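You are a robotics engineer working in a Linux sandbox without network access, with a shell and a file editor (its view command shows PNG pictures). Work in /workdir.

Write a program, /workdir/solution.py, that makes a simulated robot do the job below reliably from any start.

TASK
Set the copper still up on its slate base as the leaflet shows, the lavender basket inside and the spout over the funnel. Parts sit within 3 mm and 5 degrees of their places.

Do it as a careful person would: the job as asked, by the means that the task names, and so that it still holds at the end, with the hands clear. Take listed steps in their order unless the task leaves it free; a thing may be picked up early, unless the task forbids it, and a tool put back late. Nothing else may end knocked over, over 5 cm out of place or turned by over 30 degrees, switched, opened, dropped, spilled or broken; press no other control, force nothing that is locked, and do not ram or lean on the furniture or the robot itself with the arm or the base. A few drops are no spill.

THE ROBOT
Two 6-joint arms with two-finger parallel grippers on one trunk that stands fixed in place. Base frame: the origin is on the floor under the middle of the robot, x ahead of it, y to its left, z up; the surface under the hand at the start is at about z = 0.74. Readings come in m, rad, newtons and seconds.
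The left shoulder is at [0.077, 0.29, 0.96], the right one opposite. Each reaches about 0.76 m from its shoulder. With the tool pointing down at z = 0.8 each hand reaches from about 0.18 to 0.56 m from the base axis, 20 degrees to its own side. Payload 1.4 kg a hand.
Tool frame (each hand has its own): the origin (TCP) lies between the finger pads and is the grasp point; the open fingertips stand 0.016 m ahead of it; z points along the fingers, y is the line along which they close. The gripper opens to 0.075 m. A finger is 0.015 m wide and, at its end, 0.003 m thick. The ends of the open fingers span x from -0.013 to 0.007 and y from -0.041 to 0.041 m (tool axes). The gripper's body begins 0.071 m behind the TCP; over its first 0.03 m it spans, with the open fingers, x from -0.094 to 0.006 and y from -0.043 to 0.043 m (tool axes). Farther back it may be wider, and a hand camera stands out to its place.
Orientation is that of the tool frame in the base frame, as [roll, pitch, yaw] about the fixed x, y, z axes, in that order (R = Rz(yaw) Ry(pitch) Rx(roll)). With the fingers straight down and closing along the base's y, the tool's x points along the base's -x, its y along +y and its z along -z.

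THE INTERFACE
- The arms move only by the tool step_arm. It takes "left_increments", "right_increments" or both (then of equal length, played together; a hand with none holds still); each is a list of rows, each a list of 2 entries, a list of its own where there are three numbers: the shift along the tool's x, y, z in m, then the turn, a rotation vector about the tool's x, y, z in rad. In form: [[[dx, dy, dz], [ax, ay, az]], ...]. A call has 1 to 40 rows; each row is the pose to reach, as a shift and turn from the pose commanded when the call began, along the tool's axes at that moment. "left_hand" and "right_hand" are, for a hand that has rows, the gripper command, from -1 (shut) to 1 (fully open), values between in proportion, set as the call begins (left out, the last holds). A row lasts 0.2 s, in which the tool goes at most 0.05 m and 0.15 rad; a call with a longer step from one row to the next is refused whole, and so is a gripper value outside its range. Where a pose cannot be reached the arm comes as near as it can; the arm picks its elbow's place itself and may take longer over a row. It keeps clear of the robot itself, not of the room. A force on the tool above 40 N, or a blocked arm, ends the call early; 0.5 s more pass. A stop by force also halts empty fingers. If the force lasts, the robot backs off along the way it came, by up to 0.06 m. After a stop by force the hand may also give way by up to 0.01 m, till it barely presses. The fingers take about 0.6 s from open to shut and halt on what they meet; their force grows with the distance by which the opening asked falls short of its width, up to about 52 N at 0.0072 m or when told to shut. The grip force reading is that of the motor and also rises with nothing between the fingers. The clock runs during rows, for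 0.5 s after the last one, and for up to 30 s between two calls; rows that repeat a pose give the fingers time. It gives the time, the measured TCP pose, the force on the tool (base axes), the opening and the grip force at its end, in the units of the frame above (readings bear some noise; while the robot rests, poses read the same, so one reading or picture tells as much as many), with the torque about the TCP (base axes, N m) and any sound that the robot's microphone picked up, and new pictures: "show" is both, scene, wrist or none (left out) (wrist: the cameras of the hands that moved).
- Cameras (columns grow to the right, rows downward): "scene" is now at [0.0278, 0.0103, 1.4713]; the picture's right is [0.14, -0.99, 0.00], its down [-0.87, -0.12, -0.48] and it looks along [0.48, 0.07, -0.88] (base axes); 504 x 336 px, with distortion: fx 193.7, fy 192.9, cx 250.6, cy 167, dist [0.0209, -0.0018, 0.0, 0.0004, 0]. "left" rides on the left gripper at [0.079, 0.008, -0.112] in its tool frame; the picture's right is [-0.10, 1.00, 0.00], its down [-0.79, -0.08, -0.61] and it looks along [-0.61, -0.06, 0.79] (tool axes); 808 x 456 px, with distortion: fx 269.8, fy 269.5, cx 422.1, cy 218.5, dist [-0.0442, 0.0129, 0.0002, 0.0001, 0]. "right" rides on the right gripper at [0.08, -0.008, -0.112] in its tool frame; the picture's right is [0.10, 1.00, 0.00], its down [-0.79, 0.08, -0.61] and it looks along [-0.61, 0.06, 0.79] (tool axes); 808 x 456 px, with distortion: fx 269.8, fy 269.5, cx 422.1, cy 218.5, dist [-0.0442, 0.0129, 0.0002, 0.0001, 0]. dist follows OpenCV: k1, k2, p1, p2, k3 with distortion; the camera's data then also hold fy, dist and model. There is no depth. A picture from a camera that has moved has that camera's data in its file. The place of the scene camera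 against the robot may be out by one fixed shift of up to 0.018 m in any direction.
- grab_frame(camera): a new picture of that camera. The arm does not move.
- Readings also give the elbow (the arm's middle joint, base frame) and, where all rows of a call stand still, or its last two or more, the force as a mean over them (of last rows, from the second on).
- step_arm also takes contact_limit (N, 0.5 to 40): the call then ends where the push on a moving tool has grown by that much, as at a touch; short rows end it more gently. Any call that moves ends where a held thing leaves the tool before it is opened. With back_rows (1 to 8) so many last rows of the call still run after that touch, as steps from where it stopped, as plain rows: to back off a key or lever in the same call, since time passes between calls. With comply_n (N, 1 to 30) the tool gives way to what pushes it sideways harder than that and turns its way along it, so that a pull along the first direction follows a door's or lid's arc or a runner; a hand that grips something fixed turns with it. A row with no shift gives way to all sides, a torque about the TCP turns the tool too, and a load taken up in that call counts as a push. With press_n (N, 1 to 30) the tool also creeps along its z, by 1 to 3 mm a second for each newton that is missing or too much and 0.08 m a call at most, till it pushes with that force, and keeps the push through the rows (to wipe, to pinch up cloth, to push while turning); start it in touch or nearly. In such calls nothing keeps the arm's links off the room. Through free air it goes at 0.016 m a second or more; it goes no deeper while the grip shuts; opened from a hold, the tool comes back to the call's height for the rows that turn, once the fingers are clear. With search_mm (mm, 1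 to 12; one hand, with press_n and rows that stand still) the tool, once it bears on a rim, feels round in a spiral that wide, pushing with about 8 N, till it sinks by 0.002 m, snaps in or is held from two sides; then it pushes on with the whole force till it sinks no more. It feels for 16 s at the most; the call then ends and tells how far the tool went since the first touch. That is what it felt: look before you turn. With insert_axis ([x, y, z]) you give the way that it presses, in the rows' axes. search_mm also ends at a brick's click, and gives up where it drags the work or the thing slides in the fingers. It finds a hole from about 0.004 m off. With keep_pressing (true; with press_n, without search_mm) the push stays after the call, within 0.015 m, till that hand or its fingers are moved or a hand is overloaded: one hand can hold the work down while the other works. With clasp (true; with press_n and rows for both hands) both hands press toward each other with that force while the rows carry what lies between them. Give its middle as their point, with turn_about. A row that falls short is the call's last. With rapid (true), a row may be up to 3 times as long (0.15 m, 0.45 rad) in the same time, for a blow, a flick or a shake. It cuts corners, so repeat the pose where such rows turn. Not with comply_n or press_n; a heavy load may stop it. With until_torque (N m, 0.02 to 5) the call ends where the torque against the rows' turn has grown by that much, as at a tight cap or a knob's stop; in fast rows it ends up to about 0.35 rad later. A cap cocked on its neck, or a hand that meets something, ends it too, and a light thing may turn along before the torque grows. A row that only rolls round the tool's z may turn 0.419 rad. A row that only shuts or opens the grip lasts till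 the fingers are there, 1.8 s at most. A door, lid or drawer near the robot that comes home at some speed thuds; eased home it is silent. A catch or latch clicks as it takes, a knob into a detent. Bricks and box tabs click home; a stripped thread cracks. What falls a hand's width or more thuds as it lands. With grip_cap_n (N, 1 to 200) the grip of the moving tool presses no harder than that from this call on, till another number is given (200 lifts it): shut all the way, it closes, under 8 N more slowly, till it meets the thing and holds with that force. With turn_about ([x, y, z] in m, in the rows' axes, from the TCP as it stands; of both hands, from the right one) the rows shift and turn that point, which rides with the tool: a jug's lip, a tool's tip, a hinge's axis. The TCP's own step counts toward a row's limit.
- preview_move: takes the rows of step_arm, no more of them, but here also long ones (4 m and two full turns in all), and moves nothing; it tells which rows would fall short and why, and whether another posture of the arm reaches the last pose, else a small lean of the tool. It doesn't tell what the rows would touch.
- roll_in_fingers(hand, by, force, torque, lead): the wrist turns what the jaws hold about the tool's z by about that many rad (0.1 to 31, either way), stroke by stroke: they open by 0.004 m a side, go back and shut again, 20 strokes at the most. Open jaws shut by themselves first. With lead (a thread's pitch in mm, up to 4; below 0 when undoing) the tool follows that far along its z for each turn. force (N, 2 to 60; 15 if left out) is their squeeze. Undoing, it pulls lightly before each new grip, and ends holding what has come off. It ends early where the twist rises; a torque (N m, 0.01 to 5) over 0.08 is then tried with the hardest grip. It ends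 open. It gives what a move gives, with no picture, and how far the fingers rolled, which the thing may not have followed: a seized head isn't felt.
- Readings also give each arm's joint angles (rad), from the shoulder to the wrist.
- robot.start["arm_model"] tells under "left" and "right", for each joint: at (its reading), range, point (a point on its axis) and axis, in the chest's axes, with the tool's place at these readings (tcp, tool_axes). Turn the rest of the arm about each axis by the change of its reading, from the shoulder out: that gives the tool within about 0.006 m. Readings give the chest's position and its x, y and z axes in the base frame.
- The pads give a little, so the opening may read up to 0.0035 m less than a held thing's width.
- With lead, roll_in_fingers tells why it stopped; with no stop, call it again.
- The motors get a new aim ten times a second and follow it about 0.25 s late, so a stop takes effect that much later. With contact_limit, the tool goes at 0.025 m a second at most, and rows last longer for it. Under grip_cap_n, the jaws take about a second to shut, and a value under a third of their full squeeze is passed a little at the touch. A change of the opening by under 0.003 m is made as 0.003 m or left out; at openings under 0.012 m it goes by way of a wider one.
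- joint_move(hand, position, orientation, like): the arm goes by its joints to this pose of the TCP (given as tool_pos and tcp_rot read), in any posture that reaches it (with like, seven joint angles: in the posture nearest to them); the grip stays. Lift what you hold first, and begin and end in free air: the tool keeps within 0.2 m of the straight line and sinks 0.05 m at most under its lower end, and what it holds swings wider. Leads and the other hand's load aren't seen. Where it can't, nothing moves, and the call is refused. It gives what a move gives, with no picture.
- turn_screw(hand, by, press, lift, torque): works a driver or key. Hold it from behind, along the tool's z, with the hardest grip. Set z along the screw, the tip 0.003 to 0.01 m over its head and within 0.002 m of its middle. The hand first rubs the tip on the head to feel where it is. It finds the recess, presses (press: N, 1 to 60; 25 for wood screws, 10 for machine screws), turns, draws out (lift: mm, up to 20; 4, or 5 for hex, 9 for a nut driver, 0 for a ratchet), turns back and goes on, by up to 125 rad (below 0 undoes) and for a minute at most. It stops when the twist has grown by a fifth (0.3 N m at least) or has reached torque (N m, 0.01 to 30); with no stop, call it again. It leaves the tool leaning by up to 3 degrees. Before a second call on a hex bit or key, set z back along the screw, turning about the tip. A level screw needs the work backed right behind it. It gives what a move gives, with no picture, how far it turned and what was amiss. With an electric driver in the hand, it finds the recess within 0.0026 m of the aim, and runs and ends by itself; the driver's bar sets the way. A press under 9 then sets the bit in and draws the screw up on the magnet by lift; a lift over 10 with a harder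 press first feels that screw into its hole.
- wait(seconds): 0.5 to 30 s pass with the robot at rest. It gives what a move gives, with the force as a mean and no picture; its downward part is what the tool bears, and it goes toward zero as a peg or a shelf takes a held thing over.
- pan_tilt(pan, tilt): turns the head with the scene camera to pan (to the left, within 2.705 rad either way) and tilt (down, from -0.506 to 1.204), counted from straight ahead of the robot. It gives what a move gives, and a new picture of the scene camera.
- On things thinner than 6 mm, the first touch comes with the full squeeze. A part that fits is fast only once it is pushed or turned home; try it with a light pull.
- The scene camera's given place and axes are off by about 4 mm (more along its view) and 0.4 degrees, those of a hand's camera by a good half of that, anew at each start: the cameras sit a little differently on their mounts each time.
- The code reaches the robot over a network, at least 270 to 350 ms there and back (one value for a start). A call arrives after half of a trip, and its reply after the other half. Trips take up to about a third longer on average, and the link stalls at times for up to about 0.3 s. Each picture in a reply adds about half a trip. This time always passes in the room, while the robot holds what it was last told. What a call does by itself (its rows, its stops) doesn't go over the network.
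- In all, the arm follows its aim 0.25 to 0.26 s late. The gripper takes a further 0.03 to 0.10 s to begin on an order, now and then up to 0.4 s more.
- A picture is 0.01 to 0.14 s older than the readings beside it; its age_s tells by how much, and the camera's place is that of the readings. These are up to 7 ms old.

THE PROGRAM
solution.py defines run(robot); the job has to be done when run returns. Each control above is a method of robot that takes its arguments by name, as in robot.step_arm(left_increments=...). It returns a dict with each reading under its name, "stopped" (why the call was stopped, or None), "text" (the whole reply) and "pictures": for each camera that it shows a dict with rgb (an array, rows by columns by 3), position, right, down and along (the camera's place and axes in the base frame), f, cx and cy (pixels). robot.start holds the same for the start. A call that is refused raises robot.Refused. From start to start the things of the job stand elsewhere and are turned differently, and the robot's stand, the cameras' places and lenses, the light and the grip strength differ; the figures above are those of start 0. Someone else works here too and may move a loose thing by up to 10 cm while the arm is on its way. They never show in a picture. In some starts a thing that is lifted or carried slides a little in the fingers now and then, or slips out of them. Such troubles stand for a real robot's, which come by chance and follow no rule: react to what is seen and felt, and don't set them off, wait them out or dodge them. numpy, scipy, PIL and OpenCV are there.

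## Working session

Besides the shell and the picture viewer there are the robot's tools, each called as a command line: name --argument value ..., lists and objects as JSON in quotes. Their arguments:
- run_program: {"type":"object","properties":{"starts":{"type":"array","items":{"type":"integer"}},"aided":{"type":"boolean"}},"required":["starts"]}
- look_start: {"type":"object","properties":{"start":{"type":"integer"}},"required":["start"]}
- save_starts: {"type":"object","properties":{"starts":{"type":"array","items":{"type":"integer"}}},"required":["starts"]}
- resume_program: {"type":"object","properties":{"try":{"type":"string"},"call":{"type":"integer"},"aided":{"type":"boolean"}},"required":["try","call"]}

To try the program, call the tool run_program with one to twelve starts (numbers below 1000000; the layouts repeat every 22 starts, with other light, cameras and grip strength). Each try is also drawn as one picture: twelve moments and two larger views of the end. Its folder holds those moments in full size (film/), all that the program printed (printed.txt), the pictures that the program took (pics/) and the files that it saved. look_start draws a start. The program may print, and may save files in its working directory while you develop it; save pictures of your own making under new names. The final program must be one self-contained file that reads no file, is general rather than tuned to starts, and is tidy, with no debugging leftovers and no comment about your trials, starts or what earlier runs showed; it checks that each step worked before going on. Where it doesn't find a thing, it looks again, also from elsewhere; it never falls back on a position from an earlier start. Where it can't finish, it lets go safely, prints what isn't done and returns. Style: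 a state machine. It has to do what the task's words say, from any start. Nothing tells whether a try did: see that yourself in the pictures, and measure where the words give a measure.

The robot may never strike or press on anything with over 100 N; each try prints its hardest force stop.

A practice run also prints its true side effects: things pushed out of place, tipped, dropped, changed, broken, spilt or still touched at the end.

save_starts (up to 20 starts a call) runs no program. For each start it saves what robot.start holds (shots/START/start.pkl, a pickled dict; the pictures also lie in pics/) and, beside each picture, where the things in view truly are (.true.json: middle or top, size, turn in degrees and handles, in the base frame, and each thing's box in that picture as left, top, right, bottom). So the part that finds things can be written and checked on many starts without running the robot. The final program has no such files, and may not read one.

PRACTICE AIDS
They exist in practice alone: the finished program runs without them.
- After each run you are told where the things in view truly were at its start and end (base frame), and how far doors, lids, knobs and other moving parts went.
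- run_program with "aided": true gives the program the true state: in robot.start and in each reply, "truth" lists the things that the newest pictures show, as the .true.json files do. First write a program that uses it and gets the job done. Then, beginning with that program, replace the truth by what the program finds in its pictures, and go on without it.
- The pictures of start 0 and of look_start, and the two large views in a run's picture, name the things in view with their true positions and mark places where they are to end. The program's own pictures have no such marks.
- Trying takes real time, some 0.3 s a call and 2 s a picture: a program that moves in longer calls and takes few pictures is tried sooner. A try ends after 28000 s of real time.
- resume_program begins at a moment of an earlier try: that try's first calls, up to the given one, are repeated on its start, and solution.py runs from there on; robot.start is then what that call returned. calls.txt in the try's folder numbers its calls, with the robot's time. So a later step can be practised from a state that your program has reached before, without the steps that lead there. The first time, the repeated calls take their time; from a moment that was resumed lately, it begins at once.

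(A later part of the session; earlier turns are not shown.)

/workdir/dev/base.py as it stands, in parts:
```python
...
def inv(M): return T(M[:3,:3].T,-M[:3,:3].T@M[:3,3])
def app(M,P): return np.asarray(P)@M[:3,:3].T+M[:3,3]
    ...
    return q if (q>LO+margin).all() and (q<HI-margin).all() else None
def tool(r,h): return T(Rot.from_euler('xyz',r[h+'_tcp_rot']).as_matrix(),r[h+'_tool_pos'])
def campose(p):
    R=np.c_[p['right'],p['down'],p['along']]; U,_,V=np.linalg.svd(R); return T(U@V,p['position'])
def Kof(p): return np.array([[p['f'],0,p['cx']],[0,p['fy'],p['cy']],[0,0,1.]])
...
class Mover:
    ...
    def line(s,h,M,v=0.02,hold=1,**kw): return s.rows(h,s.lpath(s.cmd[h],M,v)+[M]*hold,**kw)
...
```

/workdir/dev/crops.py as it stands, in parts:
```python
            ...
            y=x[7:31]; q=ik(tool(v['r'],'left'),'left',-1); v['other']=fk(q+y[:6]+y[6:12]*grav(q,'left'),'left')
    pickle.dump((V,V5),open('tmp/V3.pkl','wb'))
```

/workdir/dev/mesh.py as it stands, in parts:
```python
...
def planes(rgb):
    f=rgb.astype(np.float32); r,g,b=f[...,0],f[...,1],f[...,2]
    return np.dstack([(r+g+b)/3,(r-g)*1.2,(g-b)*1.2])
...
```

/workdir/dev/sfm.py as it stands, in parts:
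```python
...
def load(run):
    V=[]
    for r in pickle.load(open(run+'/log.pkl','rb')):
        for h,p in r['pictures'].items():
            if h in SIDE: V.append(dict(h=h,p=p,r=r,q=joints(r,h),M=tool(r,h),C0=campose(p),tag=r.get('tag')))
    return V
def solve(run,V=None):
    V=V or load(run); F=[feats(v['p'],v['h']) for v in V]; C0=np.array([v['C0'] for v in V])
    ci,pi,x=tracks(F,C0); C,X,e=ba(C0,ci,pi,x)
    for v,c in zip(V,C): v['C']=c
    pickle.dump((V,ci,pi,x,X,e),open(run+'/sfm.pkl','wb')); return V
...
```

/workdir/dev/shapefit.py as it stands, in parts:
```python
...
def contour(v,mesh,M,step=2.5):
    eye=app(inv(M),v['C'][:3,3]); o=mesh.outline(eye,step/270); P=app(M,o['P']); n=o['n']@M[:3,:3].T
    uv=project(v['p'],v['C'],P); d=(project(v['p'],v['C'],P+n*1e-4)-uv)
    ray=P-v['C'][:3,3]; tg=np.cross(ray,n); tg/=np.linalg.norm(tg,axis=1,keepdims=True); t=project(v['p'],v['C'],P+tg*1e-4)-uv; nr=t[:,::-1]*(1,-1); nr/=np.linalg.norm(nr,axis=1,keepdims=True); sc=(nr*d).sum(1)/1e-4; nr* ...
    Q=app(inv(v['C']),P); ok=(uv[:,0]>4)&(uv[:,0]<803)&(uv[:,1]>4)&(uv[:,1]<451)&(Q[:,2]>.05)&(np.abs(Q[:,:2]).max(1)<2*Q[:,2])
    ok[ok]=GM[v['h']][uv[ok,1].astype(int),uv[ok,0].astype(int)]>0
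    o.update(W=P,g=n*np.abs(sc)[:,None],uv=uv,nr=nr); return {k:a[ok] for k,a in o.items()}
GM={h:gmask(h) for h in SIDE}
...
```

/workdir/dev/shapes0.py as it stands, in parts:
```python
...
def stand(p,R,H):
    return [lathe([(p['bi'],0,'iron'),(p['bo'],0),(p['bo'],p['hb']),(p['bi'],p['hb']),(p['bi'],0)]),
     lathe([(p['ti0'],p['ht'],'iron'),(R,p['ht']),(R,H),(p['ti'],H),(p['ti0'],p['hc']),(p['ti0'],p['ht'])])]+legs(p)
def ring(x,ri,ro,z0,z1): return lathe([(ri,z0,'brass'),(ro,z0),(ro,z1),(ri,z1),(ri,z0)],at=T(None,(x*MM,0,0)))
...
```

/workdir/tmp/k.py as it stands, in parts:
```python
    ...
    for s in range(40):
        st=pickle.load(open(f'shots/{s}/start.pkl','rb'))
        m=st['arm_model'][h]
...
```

View /workdir/tmp/a.png

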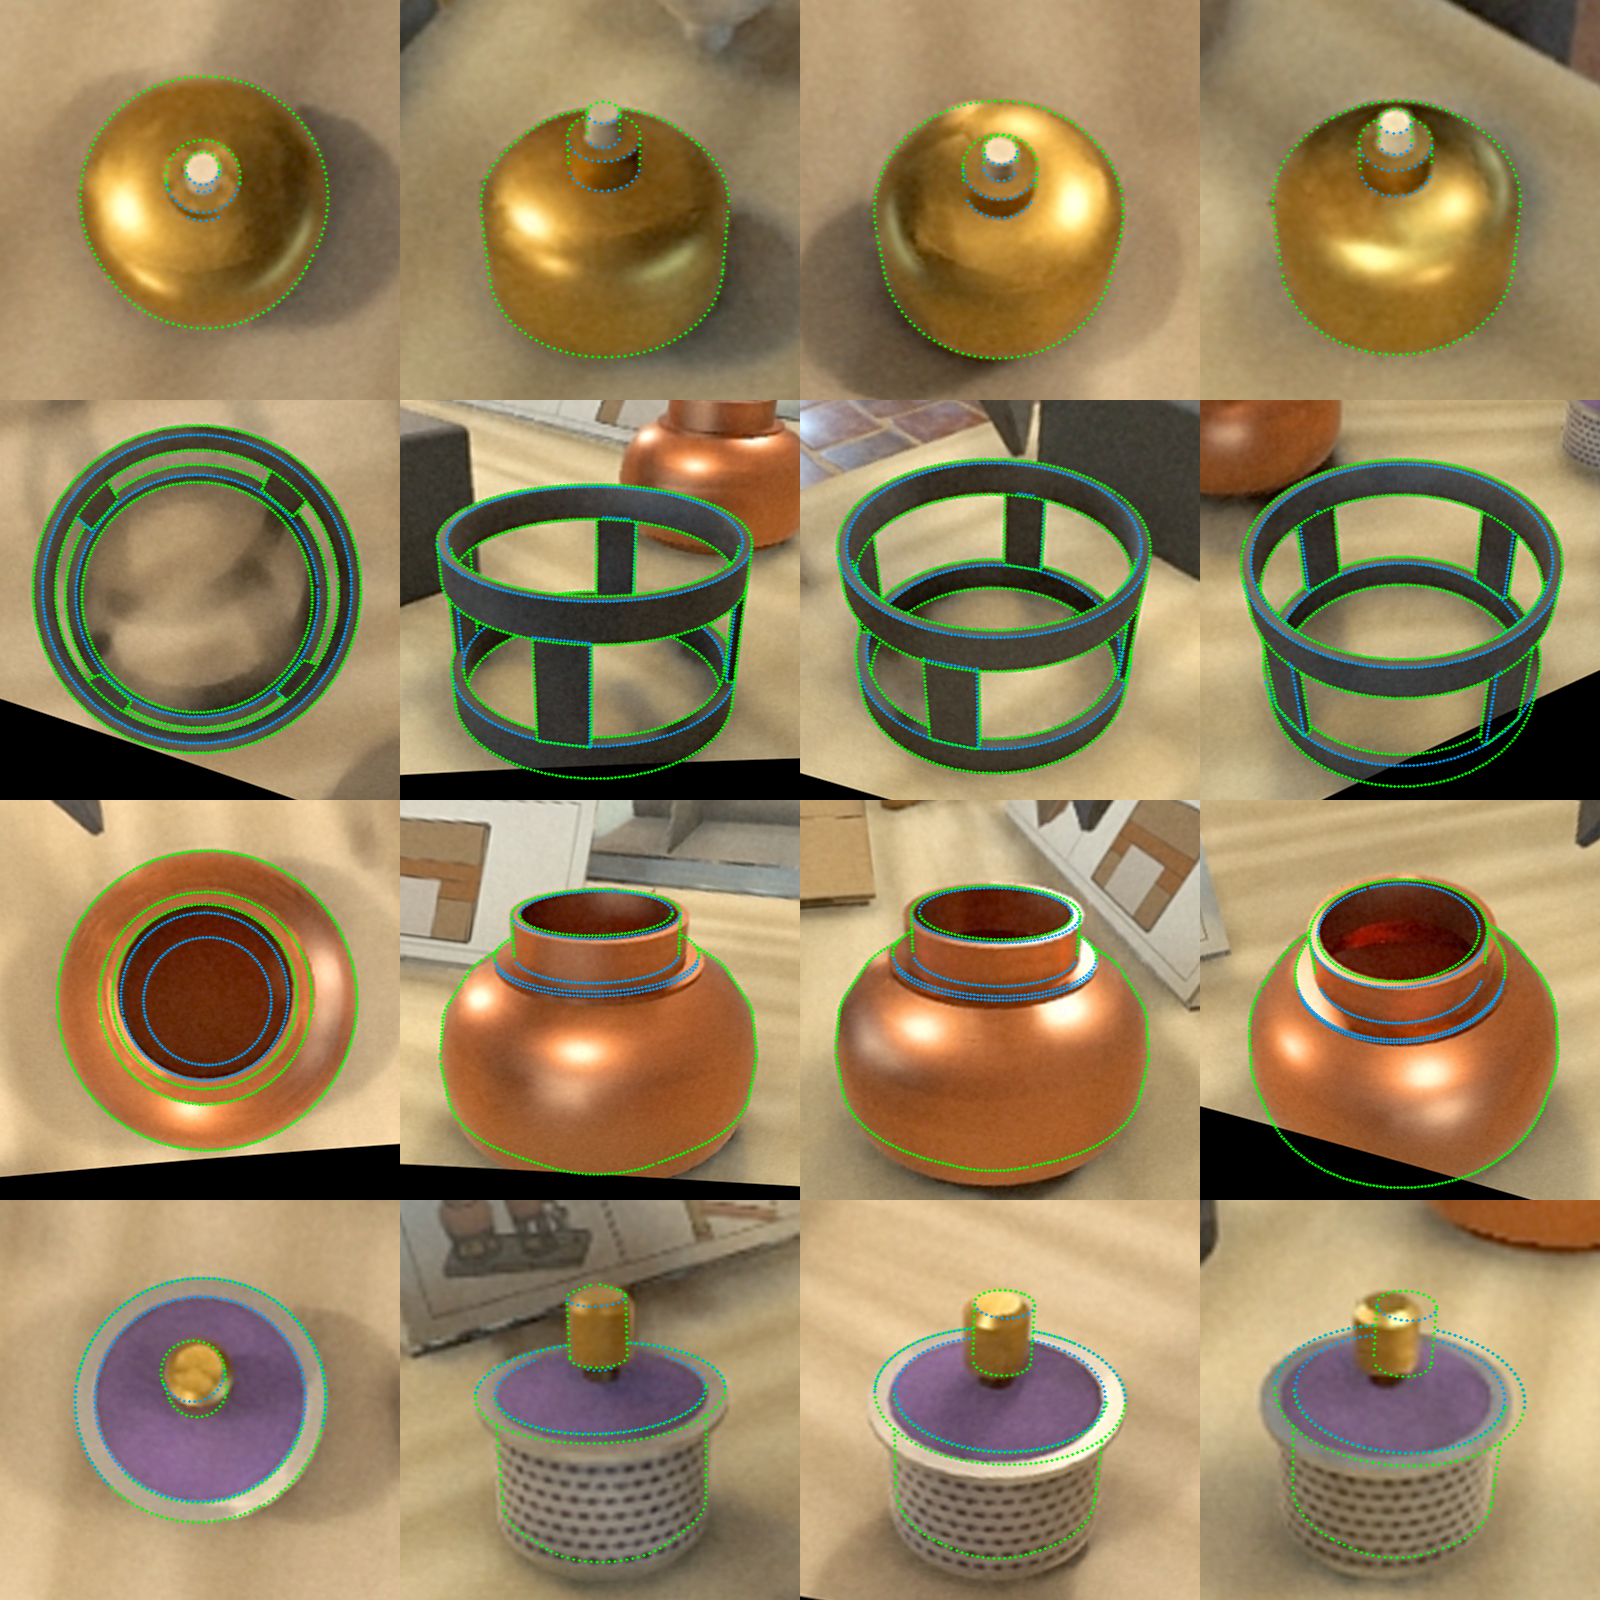

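```bash
mkdir -p /workdir/src; cd /workdir
cat > src/00_head.py <<'E'
"""Sets up the copper still on its slate base, in the order of the leaflet.

The hand cameras fit known outlines of the parts; the same fit calibrates the soft arms.
A state machine then takes each part through look, plan, pick, carry, seat and check.
"""
import itertools

import cv2
import numpy as np
from scipy.spatial.transform import Rotation

MM = 0.001
DEG = np.pi / 180
TABLE_Z = 0.74
HANDS = ("left", "right")
X, Y, Z = np.eye(3)


# ---------------------------------------------------------------- poses

def turn(vector):
    return cv2.Rodrigues(np.asarray(vector, float))[0]


def turn_vector(R):
    return Rotation.from_matrix(R).as_rotvec()


def rot_x(a):
    c, s = np.cos(a), np.sin(a)
    return np.array([[1, 0, 0], [0, c, -s], [0, s, c]])


def rot_y(a):
    c, s = np.cos(a), np.sin(a)
    return np.array([[c, 0, s], [0, 1, 0], [-s, 0, c]])


def rot_z(a):
    c, s = np.cos(a), np.sin(a)
    return np.array([[c, -s, 0], [s, c, 0], [0, 0, 1]])


def pose(R=None, p=(0, 0, 0)):
    M = np.eye(4)
    M[:3, 3] = p
    if R is not None:
        M[:3, :3] = R
    return M


def shift(x=0.0, y=0.0, z=0.0):
    return pose(None, (x, y, z))


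def inverse(M):
    return pose(M[:3, :3].T, -M[:3, :3].T @ M[:3, 3])


def apply(M, points):
    return np.asarray(points) @ M[:3, :3].T + M[:3, 3]


def unit(v):
    return v / (np.linalg.norm(v, axis=-1, keepdims=True) + 1e-12)


def angle_between(a, b):
    return np.arccos(np.clip(unit(a) @ unit(b), -1, 1))


def wrap(a):
    return (a + np.pi) % (2 * np.pi) - np.pi


def heading(v):
    return np.arctan2(v[1], v[0])


def pointing_down(yaw=0.0, pitch=0.0, roll=0.0):
    """Tool axes with the fingers down, then leant by pitch towards the bearing yaw."""
    return rot_z(yaw) @ rot_y(np.pi - pitch) @ rot_z(roll)


E
cat > src/10_kinematics.py <<'E'
# ---------------------------------------------------------------- the arms

SHOULDER = {"left": np.array([0.06, 0.3, 0.96]), "right": np.array([0.06, -0.3, 0.96])}
UPPER_ARM, FOREARM, WRIST = 0.264, np.array([-0.06, 0, 0.245]), 0.074
HAND = np.array([0.044, 0, 0.1663])
JOINT_AXIS = (2, 1, 1, 1, 0, 2)
JOINT_LOW = np.array([-2.58, -1.536, 0.035, -1.536, -1.536, -2.059])
JOINT_HIGH = np.array([2.58, 2.059, 3.054, 1.536, 1.536, 2.059])
LINK_MASS = ((1, 1.2, (0, 0, 0.13)), (2, 0.9, (-0.05, 0, 0.12)), (3, 0.45, (0, 0, 0.06)),
             (4, 0.35, (0, 0, 0)), (5, 0.7, (0.005, 0, 0.07)))


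def link_frames(hand, q):
    """The frame after each joint, then the tool's."""
    steps = ((rot_y(q[1]), (0.02, 0, 0)), (rot_y(q[2]), (0, 0, UPPER_ARM)), (rot_y(q[3]), FOREARM),
             (rot_x(q[4]), (0, 0, WRIST)), (rot_z(q[5]), (0, 0, 0)), (None, HAND))
    frames = [pose(rot_z(q[0]), SHOULDER[hand])]
    for R, p in steps:
        frames.append(frames[-1] @ pose(R, p))
    return frames


def forward(hand, q):
    return link_frames(hand, q)[-1]


def solve_joints(hand, M):
    """Joint angles for tool poses (..., 4, 4) and how far they stay from every limit (rad)."""
    R = M[..., :3, :3]
    wrist = M[..., :3, 3] - R @ HAND - SHOULDER[hand]
    yaw = np.arctan2(wrist[..., 1], wrist[..., 0])
    c, s = np.cos(yaw)[..., None], np.sin(yaw)[..., None]
    ahead, aside = c * R[..., 0, :] + s * R[..., 1, :], c * R[..., 1, :] - s * R[..., 0, :]
    pitch = np.arctan2(ahead[..., 2], R[..., 2, 2]) % (2 * np.pi)
    x = np.hypot(wrist[..., 0], wrist[..., 1]) - 0.02 - WRIST * np.sin(pitch)
    z = wrist[..., 2] - WRIST * np.cos(pitch)
    length = np.linalg.norm(FOREARM)
    cos_elbow = (x * x + z * z - UPPER_ARM ** 2 - length ** 2) / (2 * UPPER_ARM * length)
    elbow = np.arccos(np.clip(cos_elbow, -1, 1))
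    q1 = np.arctan2(x, z) - np.arctan2(length * np.sin(elbow), UPPER_ARM + length * np.cos(elbow))
    q2 = elbow - np.arctan2(FOREARM[0], FOREARM[2])
    q = np.stack([yaw, q1, q2, pitch - q1 - q2, np.arcsin(np.clip(-aside[..., 2], -1, 1)),
                  np.arctan2(aside[..., 0], aside[..., 1])], -1)
    margin = np.minimum(q - JOINT_LOW, JOINT_HIGH - q).min(-1)
    return q, np.minimum(margin, np.where(cos_elbow < 1, elbow - 0.25, 0.75 - cos_elbow))


def joint_twists(frames):
    """Columns: the motion (shift at the origin, turn) that each joint gives to the hand."""
    axes = np.array([F[:3, k] for F, k in zip(frames, JOINT_AXIS)])
    points = np.array([F[:3, 3] for F in frames[:6]])
    return np.hstack([np.cross(points, axes), axes]).T


def gravity_torques(frames):
    twists, torque = joint_twists(frames), np.zeros(6)
    for link, mass, centre in LINK_MASS:
        weight = -9.81 * mass * Z
        torque[:link + 1] += (np.r_[weight, np.cross(apply(frames[link], centre), weight)] @ twists)[:link + 1]
    return torque


class Calibration:
    """How an arm truly stands against its readings: joint offsets, sag, and the camera's seat."""

    SPREAD = np.r_[np.array([1.5, 1.0, 1.5, 2.0, 2.0, 3.5]) * DEG,
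                   np.array([0.08, 0.15, 0.5, 0.5]) * DEG, [1.6 * MM] * 3, [0.2 * DEG] * 3]
    PLAY = np.array([0.1, 0.06, 0.08, 0.12, 0.12, 0.15]) * DEG

    def __init__(self, hand, mount):
        self.hand = hand
        self.given_mount = mount
        self.values = np.zeros(len(self.SPREAD))

    def true_joints(self, q):
        sag = np.r_[0, self.values[6:10], 0] * gravity_torques(link_frames(self.hand, q))
        return q + self.values[:6] + sag

    def read_joints(self, q_true):
        q = q_true - self.values[:6]
        return q - (self.true_joints(q) - q_true)

    def mount(self):
        M = self.given_mount
        return pose(turn(self.values[13:16]) @ M[:3, :3], M[:3, 3] + self.values[10:13])


E
cat > src/20_mesh.py <<'E'
# ---------------------------------------------------------------- meshes

def lathe(*profile, sides=48, at=np.eye(4)):
    """A turned solid. Rows are r, z in mm, anticlockwise, and the stuff from there on."""
    rz = np.array([row[:2] for row in profile], float) * MM
    a = np.arange(sides) * 2 * np.pi / sides
    grid = np.stack([rz[:, :1] * np.cos(a), rz[:, :1] * np.sin(a), rz[:, 1:] + 0 * a], -1)
    stuffs = []
    for row in profile[:-1]:
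        stuffs.append(row[2] if len(row) > 2 else stuffs[-1])
    return apply(at, grid), stuffs


def loft(rings, stuff, at=np.eye(4)):
    """A solid through rings of points (mm), closed at both ends."""
    rings = np.array(rings, float) * MM
    ends = [np.broadcast_to(ring.mean(0), (1,) + ring.shape) for ring in (rings[0], rings[-1])]
    return apply(at, np.concatenate([ends[0], rings, ends[1]])), [stuff] * (len(rings) + 1)


def box(low, high, stuff, at=np.eye(4)):
    corners = ((low[0], low[1]), (high[0], low[1]), (high[0], high[1]), (low[0], high[1]))
    return loft([[(x, y, z) for x, y in corners] for z in (low[2], high[2])], stuff, at)


def bent_tube(start, corner, end, bend, radius, stuff, sides=20):
    """A tube in the x-z plane with one rounded corner; all in mm."""
    start, corner, end = (np.array([x, 0, z], float) for x, z in (start, corner, end))
    a, b = corner + bend * unit(start - corner), corner + bend * unit(end - corner)
    t = np.linspace(0, 1, 5)[:, None]
    path = np.vstack([start, (1 - t) ** 2 * a + 2 * t * (1 - t) * corner + t * t * b, end])
    step = unit(np.diff(path, axis=0))
    across = np.cross(Y, unit(np.vstack([step[:1], step[:-1] + step[1:], step[-1:]])))
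    angle = np.arange(sides)[:, None] * 2 * np.pi / sides
    return loft(path[:, None] + radius * (across[:, None] * np.cos(angle) + Y * np.sin(angle)), stuff)


class Mesh:
    """Quads and their edges: gives the outline seen from a point, and what a ray meets."""

    def __init__(self, *pieces):
        quads, edges, faces, stuffs = [], [], [], []
        for grid, bands in pieces:
            rows, sides = grid.shape[:2]
            beside = np.roll(grid, -1, 1)
            ids = len(stuffs) + np.arange((rows - 1) * sides).reshape(rows - 1, sides)
            quads.append(np.stack([grid[:-1], beside[:-1], beside[1:], grid[1:]], 2))
            stuffs += [stuff for stuff in bands for _ in range(sides)]
            edges += [np.stack([grid[1:-1], beside[1:-1]], 2), np.stack([grid[:-1], grid[1:]], 2)]
            faces += [np.stack([ids[:-1], ids[1:]], -1), np.stack([np.roll(ids, 1, 1), ids], -1)]
            if np.allclose(grid[0], grid[-1]):
                edges.append(np.stack([grid[0], beside[0]], 1))
                faces.append(np.stack([ids[-1], ids[0]], -1))
        self.quads = np.concatenate([a.reshape(-1, 4, 3) for a in quads])
        self.edges = np.concatenate([a.reshape(-1, 2, 3) for a in edges])
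        self.faces = np.concatenate([a.reshape(-1, 2) for a in faces])
        self.stuff = np.array(stuffs)
        cross = np.cross(self.quads[:, 2] - self.quads[:, 0], self.quads[:, 3] - self.quads[:, 1])
        self.area, self.normal = np.linalg.norm(cross, axis=1) / 2, unit(cross * 1e6)
        self.middle = self.quads.mean(1)
        a, b = self.faces.T
        self.crease = ((self.normal[a] * self.normal[b]).sum(1) < 0.6) | (self.stuff[a] != self.stuff[b])
        self.crease &= (self.stuff[a] != "inside") | (self.stuff[b] != "inside")
        self.corners = np.unique(self.quads.reshape(-1, 3).round(5), axis=0)
        self.centre = (self.corners.min(0) + self.corners.max(0)) / 2
        self.radius = np.linalg.norm(self.corners - self.centre, axis=1).max()

    def cast(self, eye, points):
        """For rays from eye through points: share of the way at which a face is met, and that face."""
        share, face = np.full(len(points), np.inf), np.zeros(len(points), int)
        way, to_centre = points - eye, self.centre - eye
        near = np.flatnonzero(to_centre @ to_centre - (unit(way) @ to_centre) ** 2 < self.radius ** 2)
        if not len(near):
            return share, face
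        height = ((self.middle - eye) * self.normal).sum(1)
        front = np.flatnonzero(height < 0)
        quads = self.quads[front] - eye
        sides = np.cross(quads, np.roll(quads, -1, 1)).astype(np.float32)
        rays = way[near].astype(np.float32)
        within = rays @ sides[:, 0].T <= 0
        for k in (1, 2, 3):
            within &= rays @ sides[:, k].T <= 0
        i, j = np.nonzero(within)
        i, j = near[i], front[j]
        t = height[j] / np.minimum((way[i] * self.normal[j]).sum(1), -1e-12)
        order = np.argsort(-t)
        share[i[order]], face[i[order]] = t[order], j[order]
        return share, face

    def outline(self, eye, spacing):
        """Visible points on rims and creases, a given angle apart: points, outward normals,
        whether each is a rim, and the face that it bounds."""
        a, b = (((eye - self.middle) * self.normal).sum(1) > 0)[self.faces.T]
        chosen = np.flatnonzero((a != b) | (a & self.crease))
        ends = self.edges[chosen]
        ray = ends.mean(1) - eye
        distance = np.linalg.norm(ray, axis=1)
        normal = np.cross(ends[:, 1] - ends[:, 0], ray) / distance[:, None] ** 2
        span = np.linalg.norm(normal, axis=1)
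        run = np.cumsum(span)
        at = np.arange(spacing / 2, run[-1], spacing)
        k = np.searchsorted(run, at)
        points = ends[k, 1] + ((run[k] - at) / span[k])[:, None] * (ends[k, 0] - ends[k, 1])
        edge, normal = chosen[k], unit(normal[k])
        face = np.where(a[edge], self.faces[edge, 0], self.faces[edge, 1])
        normal *= np.where(((points - self.middle[face]) * normal).sum(1) < 0, -1, 1)[:, None]
        seen = self.cast(eye, points + 0.2 * MM * normal)[0] > 1 - 1.2 * MM / distance[k]
        return points[seen], normal[seen], (a != b)[edge[seen]], face[seen]


E
cat > src/40_vision.py <<'E'
# ---------------------------------------------------------------- pictures and the fit of outlines

def camera_pose(picture):
    u, _, v = np.linalg.svd(np.column_stack([picture["right"], picture["down"], picture["along"]]))
    return pose(u @ v, picture["position"])


def tool_pose(reply, hand):
    R = Rotation.from_euler("xyz", reply[hand + "_tcp_rot"]).as_matrix()
    return pose(R, reply[hand + "_tool_pos"])


def sample(image, uv, method=cv2.INTER_LINEAR):
    """The image's values at pixel places (..., 2)."""
    flat = np.asarray(uv, np.float32).reshape(-1, 2)
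    padded = np.vstack([flat, np.zeros((-len(flat) % 1024 + 1024, 2), np.float32)]).reshape(-1, 1024, 2)
    values = cv2.remap(image, padded, None, method, borderMode=cv2.BORDER_REPLICATE)
    return values.reshape((-1,) + image.shape[2:])[:len(flat)].reshape(uv.shape[:-1] + image.shape[2:])


class View:
    """One picture of a hand camera, with the arm's state when it was taken."""

    def __init__(self, calibration, picture, gap):
        self.calibration, self.hand, self.gap = calibration, calibration.hand, gap
        self.rgb = picture["rgb"]
        self.focal = np.array([picture["f"], picture.get("fy", picture["f"])])
        self.middle = np.array([picture["cx"], picture["cy"]])
        self.distortion = picture.get("dist", np.zeros(5))
        self.q = solve_joints(self.hand, camera_pose(picture) @ inverse(calibration.given_mount))[0]
        self.play = np.zeros(6)
        r, g, b = self.rgb.astype(np.float32).transpose(2, 0, 1)
        self.planes = np.dstack([(r + g + b) / 3, 1.2 * (r - g), 1.2 * (g - b)])
        self.update()
        self.clear = self.clear_of_gripper()

    def update(self):
        self.frames = link_frames(self.hand, self.calibration.true_joints(self.q) + self.play)
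        self.tool = self.frames[-1]
        self.camera = self.tool @ self.calibration.mount()
        self.eye = self.camera[:3, 3]

    def project(self, points):
        """Pixel places of points of the room, and whether they fall into the picture."""
        local = (points - self.eye) @ self.camera[:3, :3]
        xy = np.clip(local[..., :2] / np.maximum(local[..., 2:], 1e-3), -2.2, 2.2)
        k1, k2, p1, p2, k3 = self.distortion
        x, y = xy[..., 0], xy[..., 1]
        r2 = x * x + y * y
        radial = 1 + r2 * (k1 + r2 * (k2 + r2 * k3))
        u = (x * radial + 2 * p1 * x * y + p2 * (r2 + 2 * x * x)) * self.focal[0] + self.middle[0]
        v = (y * radial + p1 * (r2 + 2 * y * y) + 2 * p2 * x * y) * self.focal[1] + self.middle[1]
        rows, columns = self.rgb.shape[:2]
        inside = (local[..., 2] > 0.02) & (u > 3) & (u < columns - 4) & (v > 3) & (v < rows - 4)
        return np.stack([u, v], -1), inside

    def clear_of_gripper(self):
        """A mask of the pixels that the hand's own body and fingers leave free."""
        mask = np.ones(self.rgb.shape[:2], np.uint8)
        for mesh, M in [(PALM, np.eye(4))] + [(FINGER, M) for M in finger_poses(self.gap)]:
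            for quad in self.project(apply(self.tool @ M, mesh.quads))[0]:
                cv2.fillConvexPoly(mask, quad.round().astype(np.int32), 0)
        return cv2.erode(mask, np.ones((7, 7), np.uint8))

    def sees(self, points):
        uv, inside = self.project(points)
        return uv, inside & (sample(self.clear, uv, cv2.INTER_NEAREST) > 0)

    def edges_across(self, uv, normal, reach):
        """The strongest edges on short lines across an outline: their offsets (px) and contrasts."""
        steps = np.arange(-reach - 1, reach + 1.25, 0.5)
        tangent = normal[:, ::-1] * (1, -1)
        lines = uv[:, None] + steps[:, None] * normal[:, None]
        profile = sum(sample(self.planes, lines + k * tangent[:, None], cv2.INTER_CUBIC) for k in (-1, 0, 1)) / 3
        slope = np.linalg.norm(profile[:, 3:] - profile[:, :-3], axis=2)
        a, b, c = slope[:, :-2], slope[:, 1:-1], slope[:, 2:]
        peak = (b > a) & (b >= c)
        offset = steps[1:-4] + 0.75 + peak * 0.25 * (a - c) / np.minimum(a - 2 * b + c, -1e-6)
        contrast = peak * b / ((profile[:, 4:-1, 0] + profile[:, 1:-4, 0]) / 2 + 30)
        best = np.argsort(-contrast, axis=1)[:, :4]
        return np.take_along_axis(offset, best, 1), np.take_along_axis(contrast, best, 1)


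class Outline:
    """What a view should show of a mesh at a pose."""

    def __init__(self, view, mesh, M, others=(), spacing=3.0, masked=True):
        points, normal, rim, face = mesh.outline(apply(inverse(M), view.eye), spacing / view.focal[0])
        points, normal = apply(M, points), normal @ M[:3, :3].T
        self.whole = len(points)
        uv, seen = view.sees(points) if masked else view.project(points)
        for other, at in others:
            back = inverse(at)
            ahead = points[seen] + 2 * MM * unit(view.eye - points[seen])
            seen[seen] = other.cast(apply(back, view.eye), apply(back, ahead))[0] > 1
        self.points, self.uv, self.rim, self.stuff = points[seen], uv[seen], rim[seen], mesh.stuff[face[seen]]
        normal = normal[seen]
        along = unit(np.cross(self.points - view.eye, normal))
        self.normal = unit(view.project(self.points + 1e-4 * along)[0] - self.uv)[:, ::-1] * (1, -1)
        gain = ((view.project(self.points + 1e-4 * normal)[0] - self.uv) * self.normal).sum(1) / 1e-4
        self.normal *= np.sign(gain)[:, None]
        pull = normal * np.abs(gain)[:, None]
        self.wrench = np.hstack([pull, np.cross(self.points, pull)])

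    def __len__(self):
        return len(self.uv)

    def match(self, view, reach):
        """For each point, the offset of the likeliest edge and a weight for it."""
        offset, contrast = view.edges_across(self.uv, self.normal, reach)
        merit = np.clip(contrast - 0.04, 0, 0.25) ** 1.5 * np.exp(-0.5 * (2.5 * offset / reach) ** 2)
        best = merit.argmax(1)[:, None]
        offset, merit = np.take_along_axis(offset, best, 1)[:, 0], np.take_along_axis(merit, best, 1)[:, 0]
        return offset, merit / (merit + 0.008) / (1 + (3 * offset / reach) ** 2) * np.where(self.rim, 1, 0.6)


def twists_about(point, R=np.eye(3)):
    """Columns: shifts along, and turns about, the axes R set at a point."""
    return np.block([[R, np.cross(point, R.T).T], [np.zeros((3, 3)), R]])


class Thing:
    """A thing's pose is in the room's frame, or in the tool frame of the hand that holds it."""

    def __init__(self, name, mesh, slot):
        self.name, self.mesh, self.slot = name, mesh, slice(slot, slot + 6)
        self.pose, self.holder = None, None

    def centre(self):
        return apply(self.pose, self.mesh.centre)


class World:
    """All that is estimated, with one covariance: both arms' calibrations and the things' poses."""

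    EDGE_NOISE = 0.5
    FREE_POINTS = 30

    def __init__(self, mounts):
        size = len(Calibration.SPREAD)
        self.arms = {hand: Calibration(hand, mounts[hand]) for hand in HANDS}
        self.arm_slot = {hand: slice(k * size, (k + 1) * size) for k, hand in enumerate(HANDS)}
        self.things = {name: Thing(name, mesh, 2 * size + 6 * k) for k, (name, mesh) in enumerate(MESHES.items())}
        self.covariance = np.diag(np.r_[Calibration.SPREAD, Calibration.SPREAD, np.ones(6 * len(MESHES))] ** 2)
        self.tools = {}

    def put(self, name, M, spread, holder=None):
        """Sets a thing's pose afresh. The spread is of shifts and turns about the mesh's origin."""
        thing = self.things[name]
        thing.pose, thing.holder = M.copy(), holder
        self.covariance[thing.slot, :] = self.covariance[:, thing.slot] = 0
        spread = np.asarray(spread)
        self.covariance[thing.slot, thing.slot] = np.diag(spread ** 2) if spread.ndim == 1 else spread

    def loosen(self, name, spread):
        slot = self.things[name].slot
        self.covariance[slot, slot] += np.diag(np.square(spread))

    def in_room(self, thing, view=None):
        if thing.holder is None:
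            return thing.pose
        return (view.tool if view is not None and view.hand == thing.holder else self.tools[thing.holder]) @ thing.pose

    def outline(self, view, name, M=None, spacing=3.0):
        thing = self.things[name]
        others = [(t.mesh, self.in_room(t, view)) for t in self.things.values()
                  if t is not thing and t.pose is not None]
        return Outline(view, thing.mesh, self.in_room(thing, view) if M is None else M, others, spacing)

    def snapshot(self):
        return ({hand: arm.values.copy() for hand, arm in self.arms.items()}, self.covariance.copy(),
                {name: (None if t.pose is None else t.pose.copy(), t.holder) for name, t in self.things.items()})

    def restore(self, snapshot, views=()):
        values, covariance, poses = snapshot
        self.covariance = covariance.copy()
        for hand in HANDS:
            self.arms[hand].values = values[hand].copy()
        for name, (M, holder) in poses.items():
            self.things[name].pose, self.things[name].holder = None if M is None else M.copy(), holder
        for view in views:
            view.play[:] = 0
            view.update()

    def motions(self, view, play_slot, size):
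        """How the tool and the camera of a view move with each unknown."""
        slot, twists = self.arm_slot[view.hand].start, joint_twists(view.frames)
        tool = np.zeros((6, size))
        tool[:, slot:slot + 6] = tool[:, play_slot] = twists
        tool[:, slot + 6:slot + 10] = (twists * gravity_torques(view.frames))[:, 1:5]
        camera = tool.copy()
        camera[:, slot + 10:slot + 16] = twists_about(view.eye, view.tool[:3, :3])
        return tool, camera

    def fit(self, views, names, reaches=(4, 3, 2, 1.5), fingers=False, keep=True):
        """Moves all estimates so that the named things' outlines lie on edges in the views."""
        count = len(self.covariance)
        size = count + 6 * len(views)
        prior = np.zeros((size, size))
        prior[:count, :count] = np.linalg.inv(self.covariance)
        prior[count:, count:] = np.diag(np.tile(Calibration.PLAY ** -2, len(views)))
        moved = np.r_[np.zeros(count), np.concatenate([view.play for view in views])]
        for reach in reaches:
            normal, pull = prior.copy(), -prior @ moved
            for k, view in enumerate(views):
                view.update()
                tool, camera = self.motions(view, slice(count + 6 * k, count + 6 * k + 6), size)
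                seen = [self.relative_motion(view, name, tool, camera, reach) for name in names]
                if fingers:
                    seen += [(finger_outline(view, M), tool - camera) for M in finger_poses(view.gap)]
                for outline, motion in filter(None, seen):
                    if len(outline) < 8:
                        continue
                    offset, weight = outline.match(view, reach)
                    weight *= min(1, self.FREE_POINTS / (weight.sum() + 1e-9)) / max(self.EDGE_NOISE, reach / 6) ** 2
                    weighted = outline.wrench.T * weight
                    normal += motion.T @ (weighted @ outline.wrench) @ motion
                    pull += motion.T @ (weighted @ offset)
            step = np.linalg.solve(normal, pull)
            moved += step
            self.advance(step, views)
        if keep:
            self.covariance = np.linalg.inv(normal)[:count, :count]

    def relative_motion(self, view, name, tool, camera, reach):
        """A thing's outline in a view, and how it moves against the camera with each unknown."""
        thing = self.things[name]
        if thing.pose is None or thing.holder not in (None, view.hand):
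            return None
        M = self.in_room(thing, view)
        if not view.project(apply(M, thing.mesh.corners[::7]))[1].any():
            return None
        if thing.holder is None:
            motion = -camera
            motion[:, thing.slot] = twists_about(M[:3, 3])
        else:
            motion = tool - camera
            motion[:, thing.slot] = twists_about(M[:3, 3], view.tool[:3, :3])
        return self.outline(view, name, M, max(2.5, reach)), motion

    def advance(self, step, views):
        for hand in HANDS:
            self.arms[hand].values += step[self.arm_slot[hand]]
        for thing in self.things.values():
            if thing.pose is not None:
                thing.pose = pose(turn(step[thing.slot][3:]) @ thing.pose[:3, :3], thing.pose[:3, 3] + step[thing.slot][:3])
        for view, change in zip(views, step[len(self.covariance):].reshape(-1, 6)):
            view.play += change
            view.update()

    def support(self, views, name, M=None):
        """The share of a thing's visible rim that lies on an edge, and how many rim points are visible."""
        good = total = 0
        for view in views:
            outline = self.outline(view, name, M)
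            if len(outline):
                offset, contrast = view.edges_across(outline.uv, outline.normal, 2)
                good += (((np.abs(offset) < 1.0) & (contrast > 0.07)).any(1) & outline.rim).sum()
                total += outline.rim.sum()
        return good / max(total, 1), total


E
cat > tmp/m.py <<'E'
import sys; sys.path.insert(0,'dev')
from shapefit import *
V,V5=pickle.load(open('tmp/V3.pkl','rb'))
own=[v for v in V if v['tag']=='own']; print([v['r']['left_finger_gap'] for v in own])
g=[v for v in V if v['tag']=='grip']
ims=[]
def ortho(v,org,ax,ay,half,n=520):
    s=np.linspace(-half,half,n); P=np.array(org)+s[None,:,None]*np.array(ax)+s[:,None,None]*np.array(ay)
    uv=project(v['p'],v['C'],app(v['other'],P)).astype(np.float32); im=cv2.remap(v['p']['rgb'],uv[...,0],uv[...,1],cv2.INTER_CUBIC)
    im=np.ascontiguousarray(((im/255.)**.5*255).astype(np.uint8))
    o=np.array(org); 
    for k in range(-20,21):
        for a,vert in ((ax,1),(ay,0)):
            t=k*.02-o@a; px=int((t+half)/2/half*(n-1))
            if 0<=px<n:
                cv2.line(im,*(((px,0),(px,n)) if vert else ((0,px),(n,px))),(0,255,255) if k==0 else (0,200,0),1); cv2.putText(im,str(k*20),(px+2,12) if vert else (2,px-2),0,.4,(255,255,0))
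    return im
for v in g: print(app(inv(v['other']),v['C'][:3,3]),v['r']['left_finger_gap'])
ims=[ortho(g[9],(-.03,0,-.04),(1,0,0),(0,0,1),.08),ortho(g[8],(-.03,0,-.04),(1,0,0),(0,0,1),.08),ortho(g[8],(0,0,-.1),(1,0,0),(0,0,1),.14),ortho(g[3],(0,0,-.04),(0,1,0),(0,0,1),.08),ortho(g[7],(-.01,0,-.04),(0,1,0),(0,0,1),.08),ortho(g[5],(-.04,0,-.06),(0,1,0),(0,0,1),.1)]
cv2.imwrite('tmp/a.png',np.vstack([np.hstack(ims[:3]),np.hstack(ims[3:])])[...,::-1])
E
python3 tmp/m.py
```

```text
[0.0749, 0.0749, 0.0749, 0.0749, 0.0749, 0.0749, 0.0749, 0.0, 0.0, 0.0, 0.0151, 0.0299, 0.045, 0.0601]
[-0.1569 -0.2687 -0.0692] 0.0749
[ 0.0689 -0.2677 -0.0683] 0.0749
[ 0.2007 -0.157  -0.0698] 0.0749
[ 0.2466  0.0085 -0.0695] 0.0749
[-0.3036 -0.1316 -0.0712] 0.0749
[-0.333   0.0367 -0.0709] 0.0749
[-0.2412  0.2148 -0.0693] 0.0749
[-0.3329  0.0368 -0.0681] 0.0
[-0.1565 -0.2687 -0.0687] 0.0
[ 0.2012 -0.1569 -0.0686] 0.0
```

View /workdir/tmp/a.png

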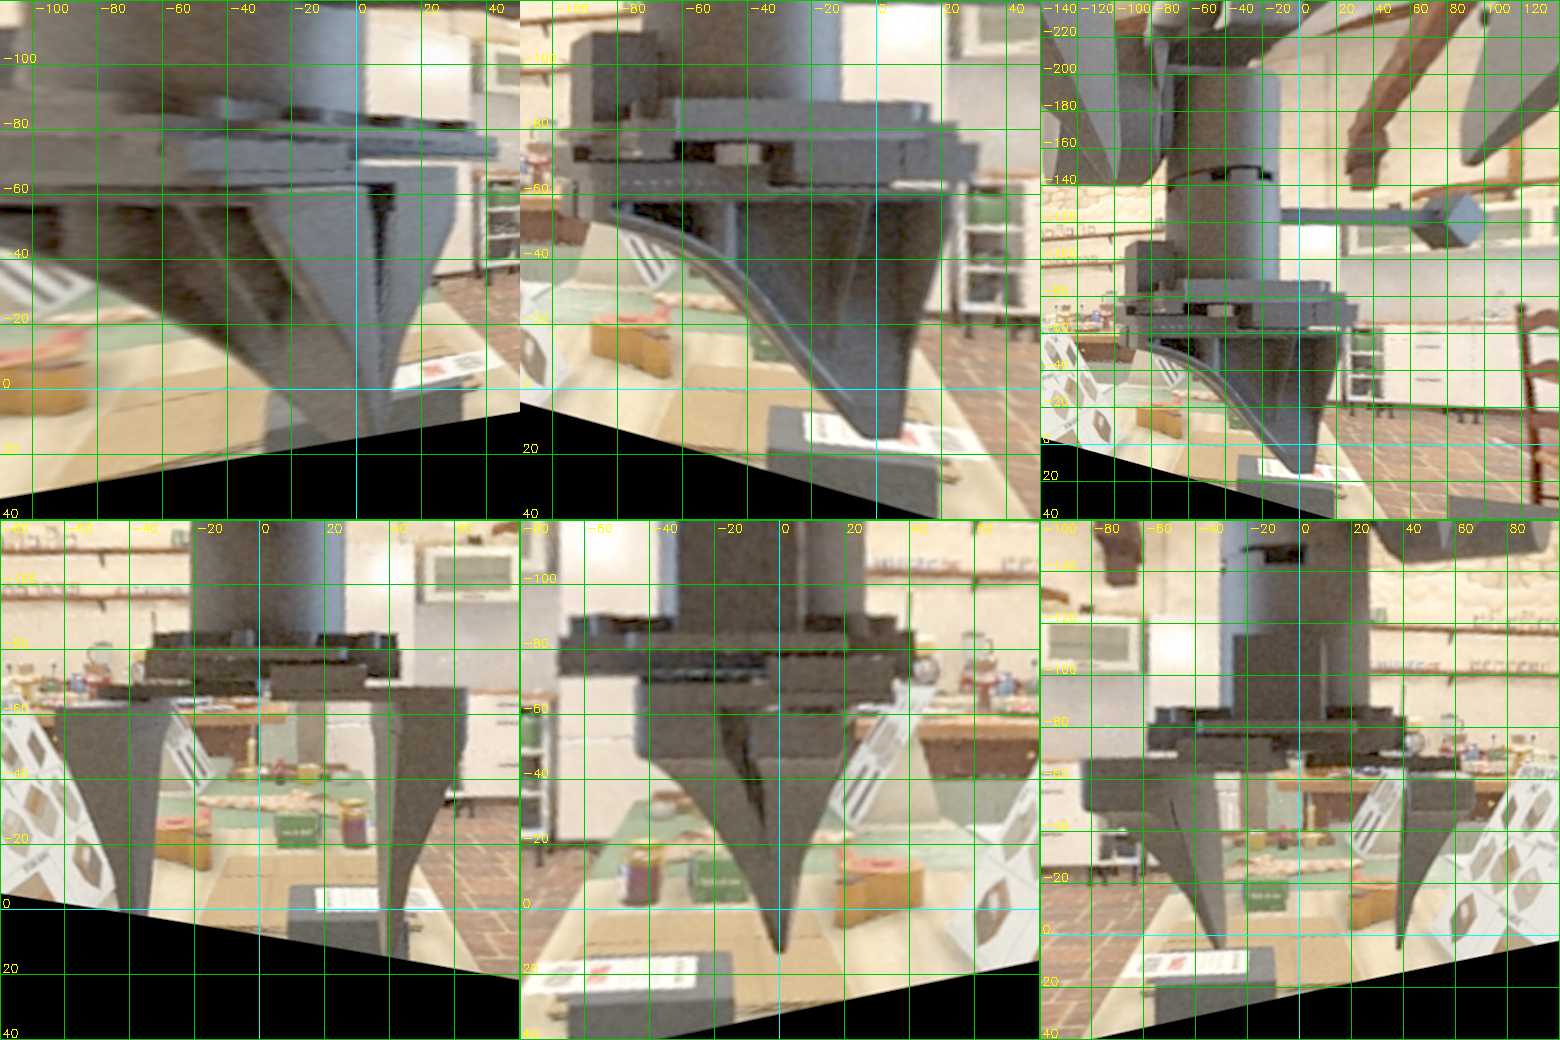

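```bash
cd /workdir; cat > dev/fingerfit.py <<'E'
from shapefit import *
ZS=[16,8,0,-10,-20,-30,-40,-50,-60]
P0=np.array([[6.5,0,6.5,2.2,-5,2.2,-5],[7.5,0,7.5,3.5,-10,3.5,-10],[8.5,0,8.5,5,-15,5,-15],[9.5,0,9.5,8,-22,8,-22],[10,0,10,12,-29,12,-29],[10,0,10,17,-38,17,-38],[10,0,10,22,-48,22,-48],[10,0,10,26,-68,26,-68],[10,0,10,26,-88,26,-88]],float)
def fmesh(p,s):
    P=p[:-1].reshape(-1,7); zs=[p[-1]]+ZS[1:]
    rings=np.array([[(a[0],a[1],z),(a[2],a[3],z),(a[4],a[5],z),(a[6],0,z)] for a,z in zip(P,zs)])[::-1]*MM
    if s<0: rings=(rings*(1,-1,1))[:,::-1]
    G=np.concatenate([np.tile(rings[0].mean(0),(1,4,1)),rings,np.tile(rings[-1].mean(0),(1,4,1))])
    return Mesh((G,['iron']*(len(G)-1)))
for h in SIDE: GM[h][:]=255
V,V5=pickle.load(open('tmp/V3.pkl','rb'))
groups=[]
MOUNT={}
for h in SIDE:
    S=[pickle.load(open(f'shots/{s}/start.pkl','rb')) for s in range(40)]
    X=np.mean([inv(tool(s,h))@campose(s['pictures'][h]) for s in S],0); U,_,W=np.linalg.svd(X[:3,:3]); X[:3,:3]=U@W; MOUNT[h]=X
    for s in S: groups.append([X.copy(),(.0016,.0035),[(dict(p=s['pictures'][h],h=h),s[h+'_finger_gap'])]])
groups.append([MOUNT['left'].copy(),(.0016,.0035),[(v,v['r']['left_finger_gap']) for v in V if v['tag']=='own'][5:]])
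for v in V:
    if v['tag']=='grip': groups.append([inv(v['other'])@v['C'],(.001,.003),[(v,v['r']['left_finger_gap'])]])
p=np.r_[P0.ravel(),16.]; nk=len(p); n=nk+6*len(groups); x=np.zeros(n)
sig=np.r_[np.tile([2,.5,2,2,2,2,2],len(ZS)),.7,np.concatenate([np.repeat(g[1],3) for g in groups])]
for R in (12,10,8,6,5,4,3,3,2,2,2,1.5):
    ms={s:fmesh(p,s) for s in (1,-1)}; dE={s:np.array([(fmesh(p+.01*e,s).edges-ms[s].edges)/.01 for e in np.eye(nk)]) for s in ms}
    H=np.diag(sig**-2.); g=x/sig**2; res=[]
    for k,(C,_,vs) in enumerate(groups):
        for v,gap in vs:
            img=planes(v['p']['rgb']); v=dict(v,C=C)
            for s in ms:
                M=T(None,(0,s*gap/2,0)); o=contour(v,ms[s],M); ok=(o['P'][:,2]>-.048)&(o['sil'])
                ok&=ms[-s].cast(C[:3,3]+(0,s*gap/2,0),o['W']+(0,s*gap/2,0)+o['g']/np.linalg.norm(o['g'],axis=1,keepdims=True)*.001)[0]==np.inf
                o={a:b[ok] for a,b in o.items()}
                if len(o['uv'])<5: continue
                off,st=edges(img,o['uv'],o['nr'],R); w=np.minimum(np.maximum(st-.04,0),.4)**1.5*np.exp(-.5*(off/(R/2.5))**2); j=w.argmax(1); ii=np.arange(len(j)); d=off[ii,j]; w=w[ii,j]; w=w/(w+.02)/(1+(d/(R/3))**2)*(.1 if k<80 else 1)
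                dP=dE[s][:,o['e'],0]*(1-o['t'][:,None])+dE[s][:,o['e'],1]*o['t'][:,None]
                J=np.c_[(dP*o['g']).sum(2).T,-o['g'],-np.cross(o['W']-C[:3,3],o['g'])]; idx=np.r_[np.arange(nk),nk+6*k+np.arange(6)]
                H[np.ix_(idx,idx)]+=J.T@(J*w[:,None])/.25; g[idx]-=J.T@(w*d)/.25; res.append(d)
    dx=-np.linalg.solve(H,g); x+=dx; p+=dx[:nk]
    for (C,_,_),u in zip(groups,dx[nk:].reshape(-1,6)): C[:3,3]+=u[:3]; C[:3,:3]=rv(u[3:])@C[:3,:3]
print(np.c_[ZS,p[:-1].reshape(-1,7)].round(1),p[-1],np.median(np.abs(np.concatenate(res))))
e=x[nk:].reshape(-1,6)*np.r_[[1000]*3,[1/D]*3]; print(e[:40].mean(0),e[:40].std(0),e[40:80].mean(0),e[40:80].std(0),e[3],e[43],e[80],sep='\n')
ims=[]
for k,j in ((3,0),(47,0),(80,6),(80,2),(82,0),(86,0)):
    v,gap=groups[k][2][j]; v=dict(v,C=groups[k][0]); y0=150 if k<81 else 0; im=cv2.resize(((v['p']['rgb'][y0:y0+190,290:550]/255.)**.6*255).astype(np.uint8),None,fx=2,fy=2,interpolation=cv2.INTER_CUBIC)
    for s in ms:
        o=contour(v,ms[s],T(None,(0,s*gap/2,0)))
        for (a,b),c in zip((o['uv']-(290,y0)+.5)*2-.5,o['sil']): cv2.circle(im,(int(a*16),int(b*16)),12,(0,255,0) if c else (0,160,255),-1,cv2.LINE_AA,4)
    ims.append(im)
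cv2.imwrite('tmp/a.png',np.vstack([np.hstack(ims[:3]),np.hstack(ims[3:])])[...,::-1])
print(MOUNT)
E
python3 dev/fingerfit.py
```

```text
[[ 16.    6.6  -0.2   7.4   2.1  -3.9   1.6  -4.4]
 [  8.    7.2  -0.    8.6   2.7  -8.8   3.9 -11.2]
 [  0.    7.3   0.    8.5   4.2 -16.6   5.4 -17.9]
 [-10.    6.5   0.    8.    6.2 -25.6   6.8 -24.3]
 [-20.    6.2   0.6   9.4   8.4 -34.3  10.6 -30.5]
 [-30.    5.7   0.8   5.9  16.3 -43.3  15.  -37. ]
 [-40.    4.9   0.9   6.5  24.4 -55.2  19.1 -44.3]
 [-50.   11.1   0.1  12.8  21.9 -72.6  24.8 -68.5]
 [-60.   10.    0.   10.   26.  -88.   26.  -88. ]] 15.484979112310288 0.26063490845263004
[ 0.2003  0.1991  0.7298 -0.0553  0.0209  0.034 ]
[1.6282 1.2662 2.2911 0.0661 0.041  0.0502]
[ 0.4071  0.1983  1.0447  0.0425  0.0378 -0.0426]
[1.8206 1.1576 2.5775 0.0753 0.0516 0.0539]
[-1.0662  0.4898  3.1435 -0.1021  0.0476  0.0438]
[-2.0974  0.1168  3.8815  0.0737  0.0352 -0.0387]
[-1.4112  0.3926  3.5965 -0.17    0.1179  0.0392]
{'left': array([[-0.0975, -0.787 , -0.6092,  0.0796],
       [ 0.9952, -0.0771, -0.0596,  0.0078],
       [-0.    , -0.6121,  0.7908, -0.1119],
       [ 0.    ,  0.    ,  0.    ,  1.    ]]), 'right': array([[ 0.0974, -0.787 , -0.6093,  0.0796],
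       [ 0.9952,  0.0771,  0.0595, -0.0078],
       [ 0.0001, -0.6122,  0.7907, -0.1123],
       [ 0.    ,  0.    ,  0.    ,  1.    ]])}
```

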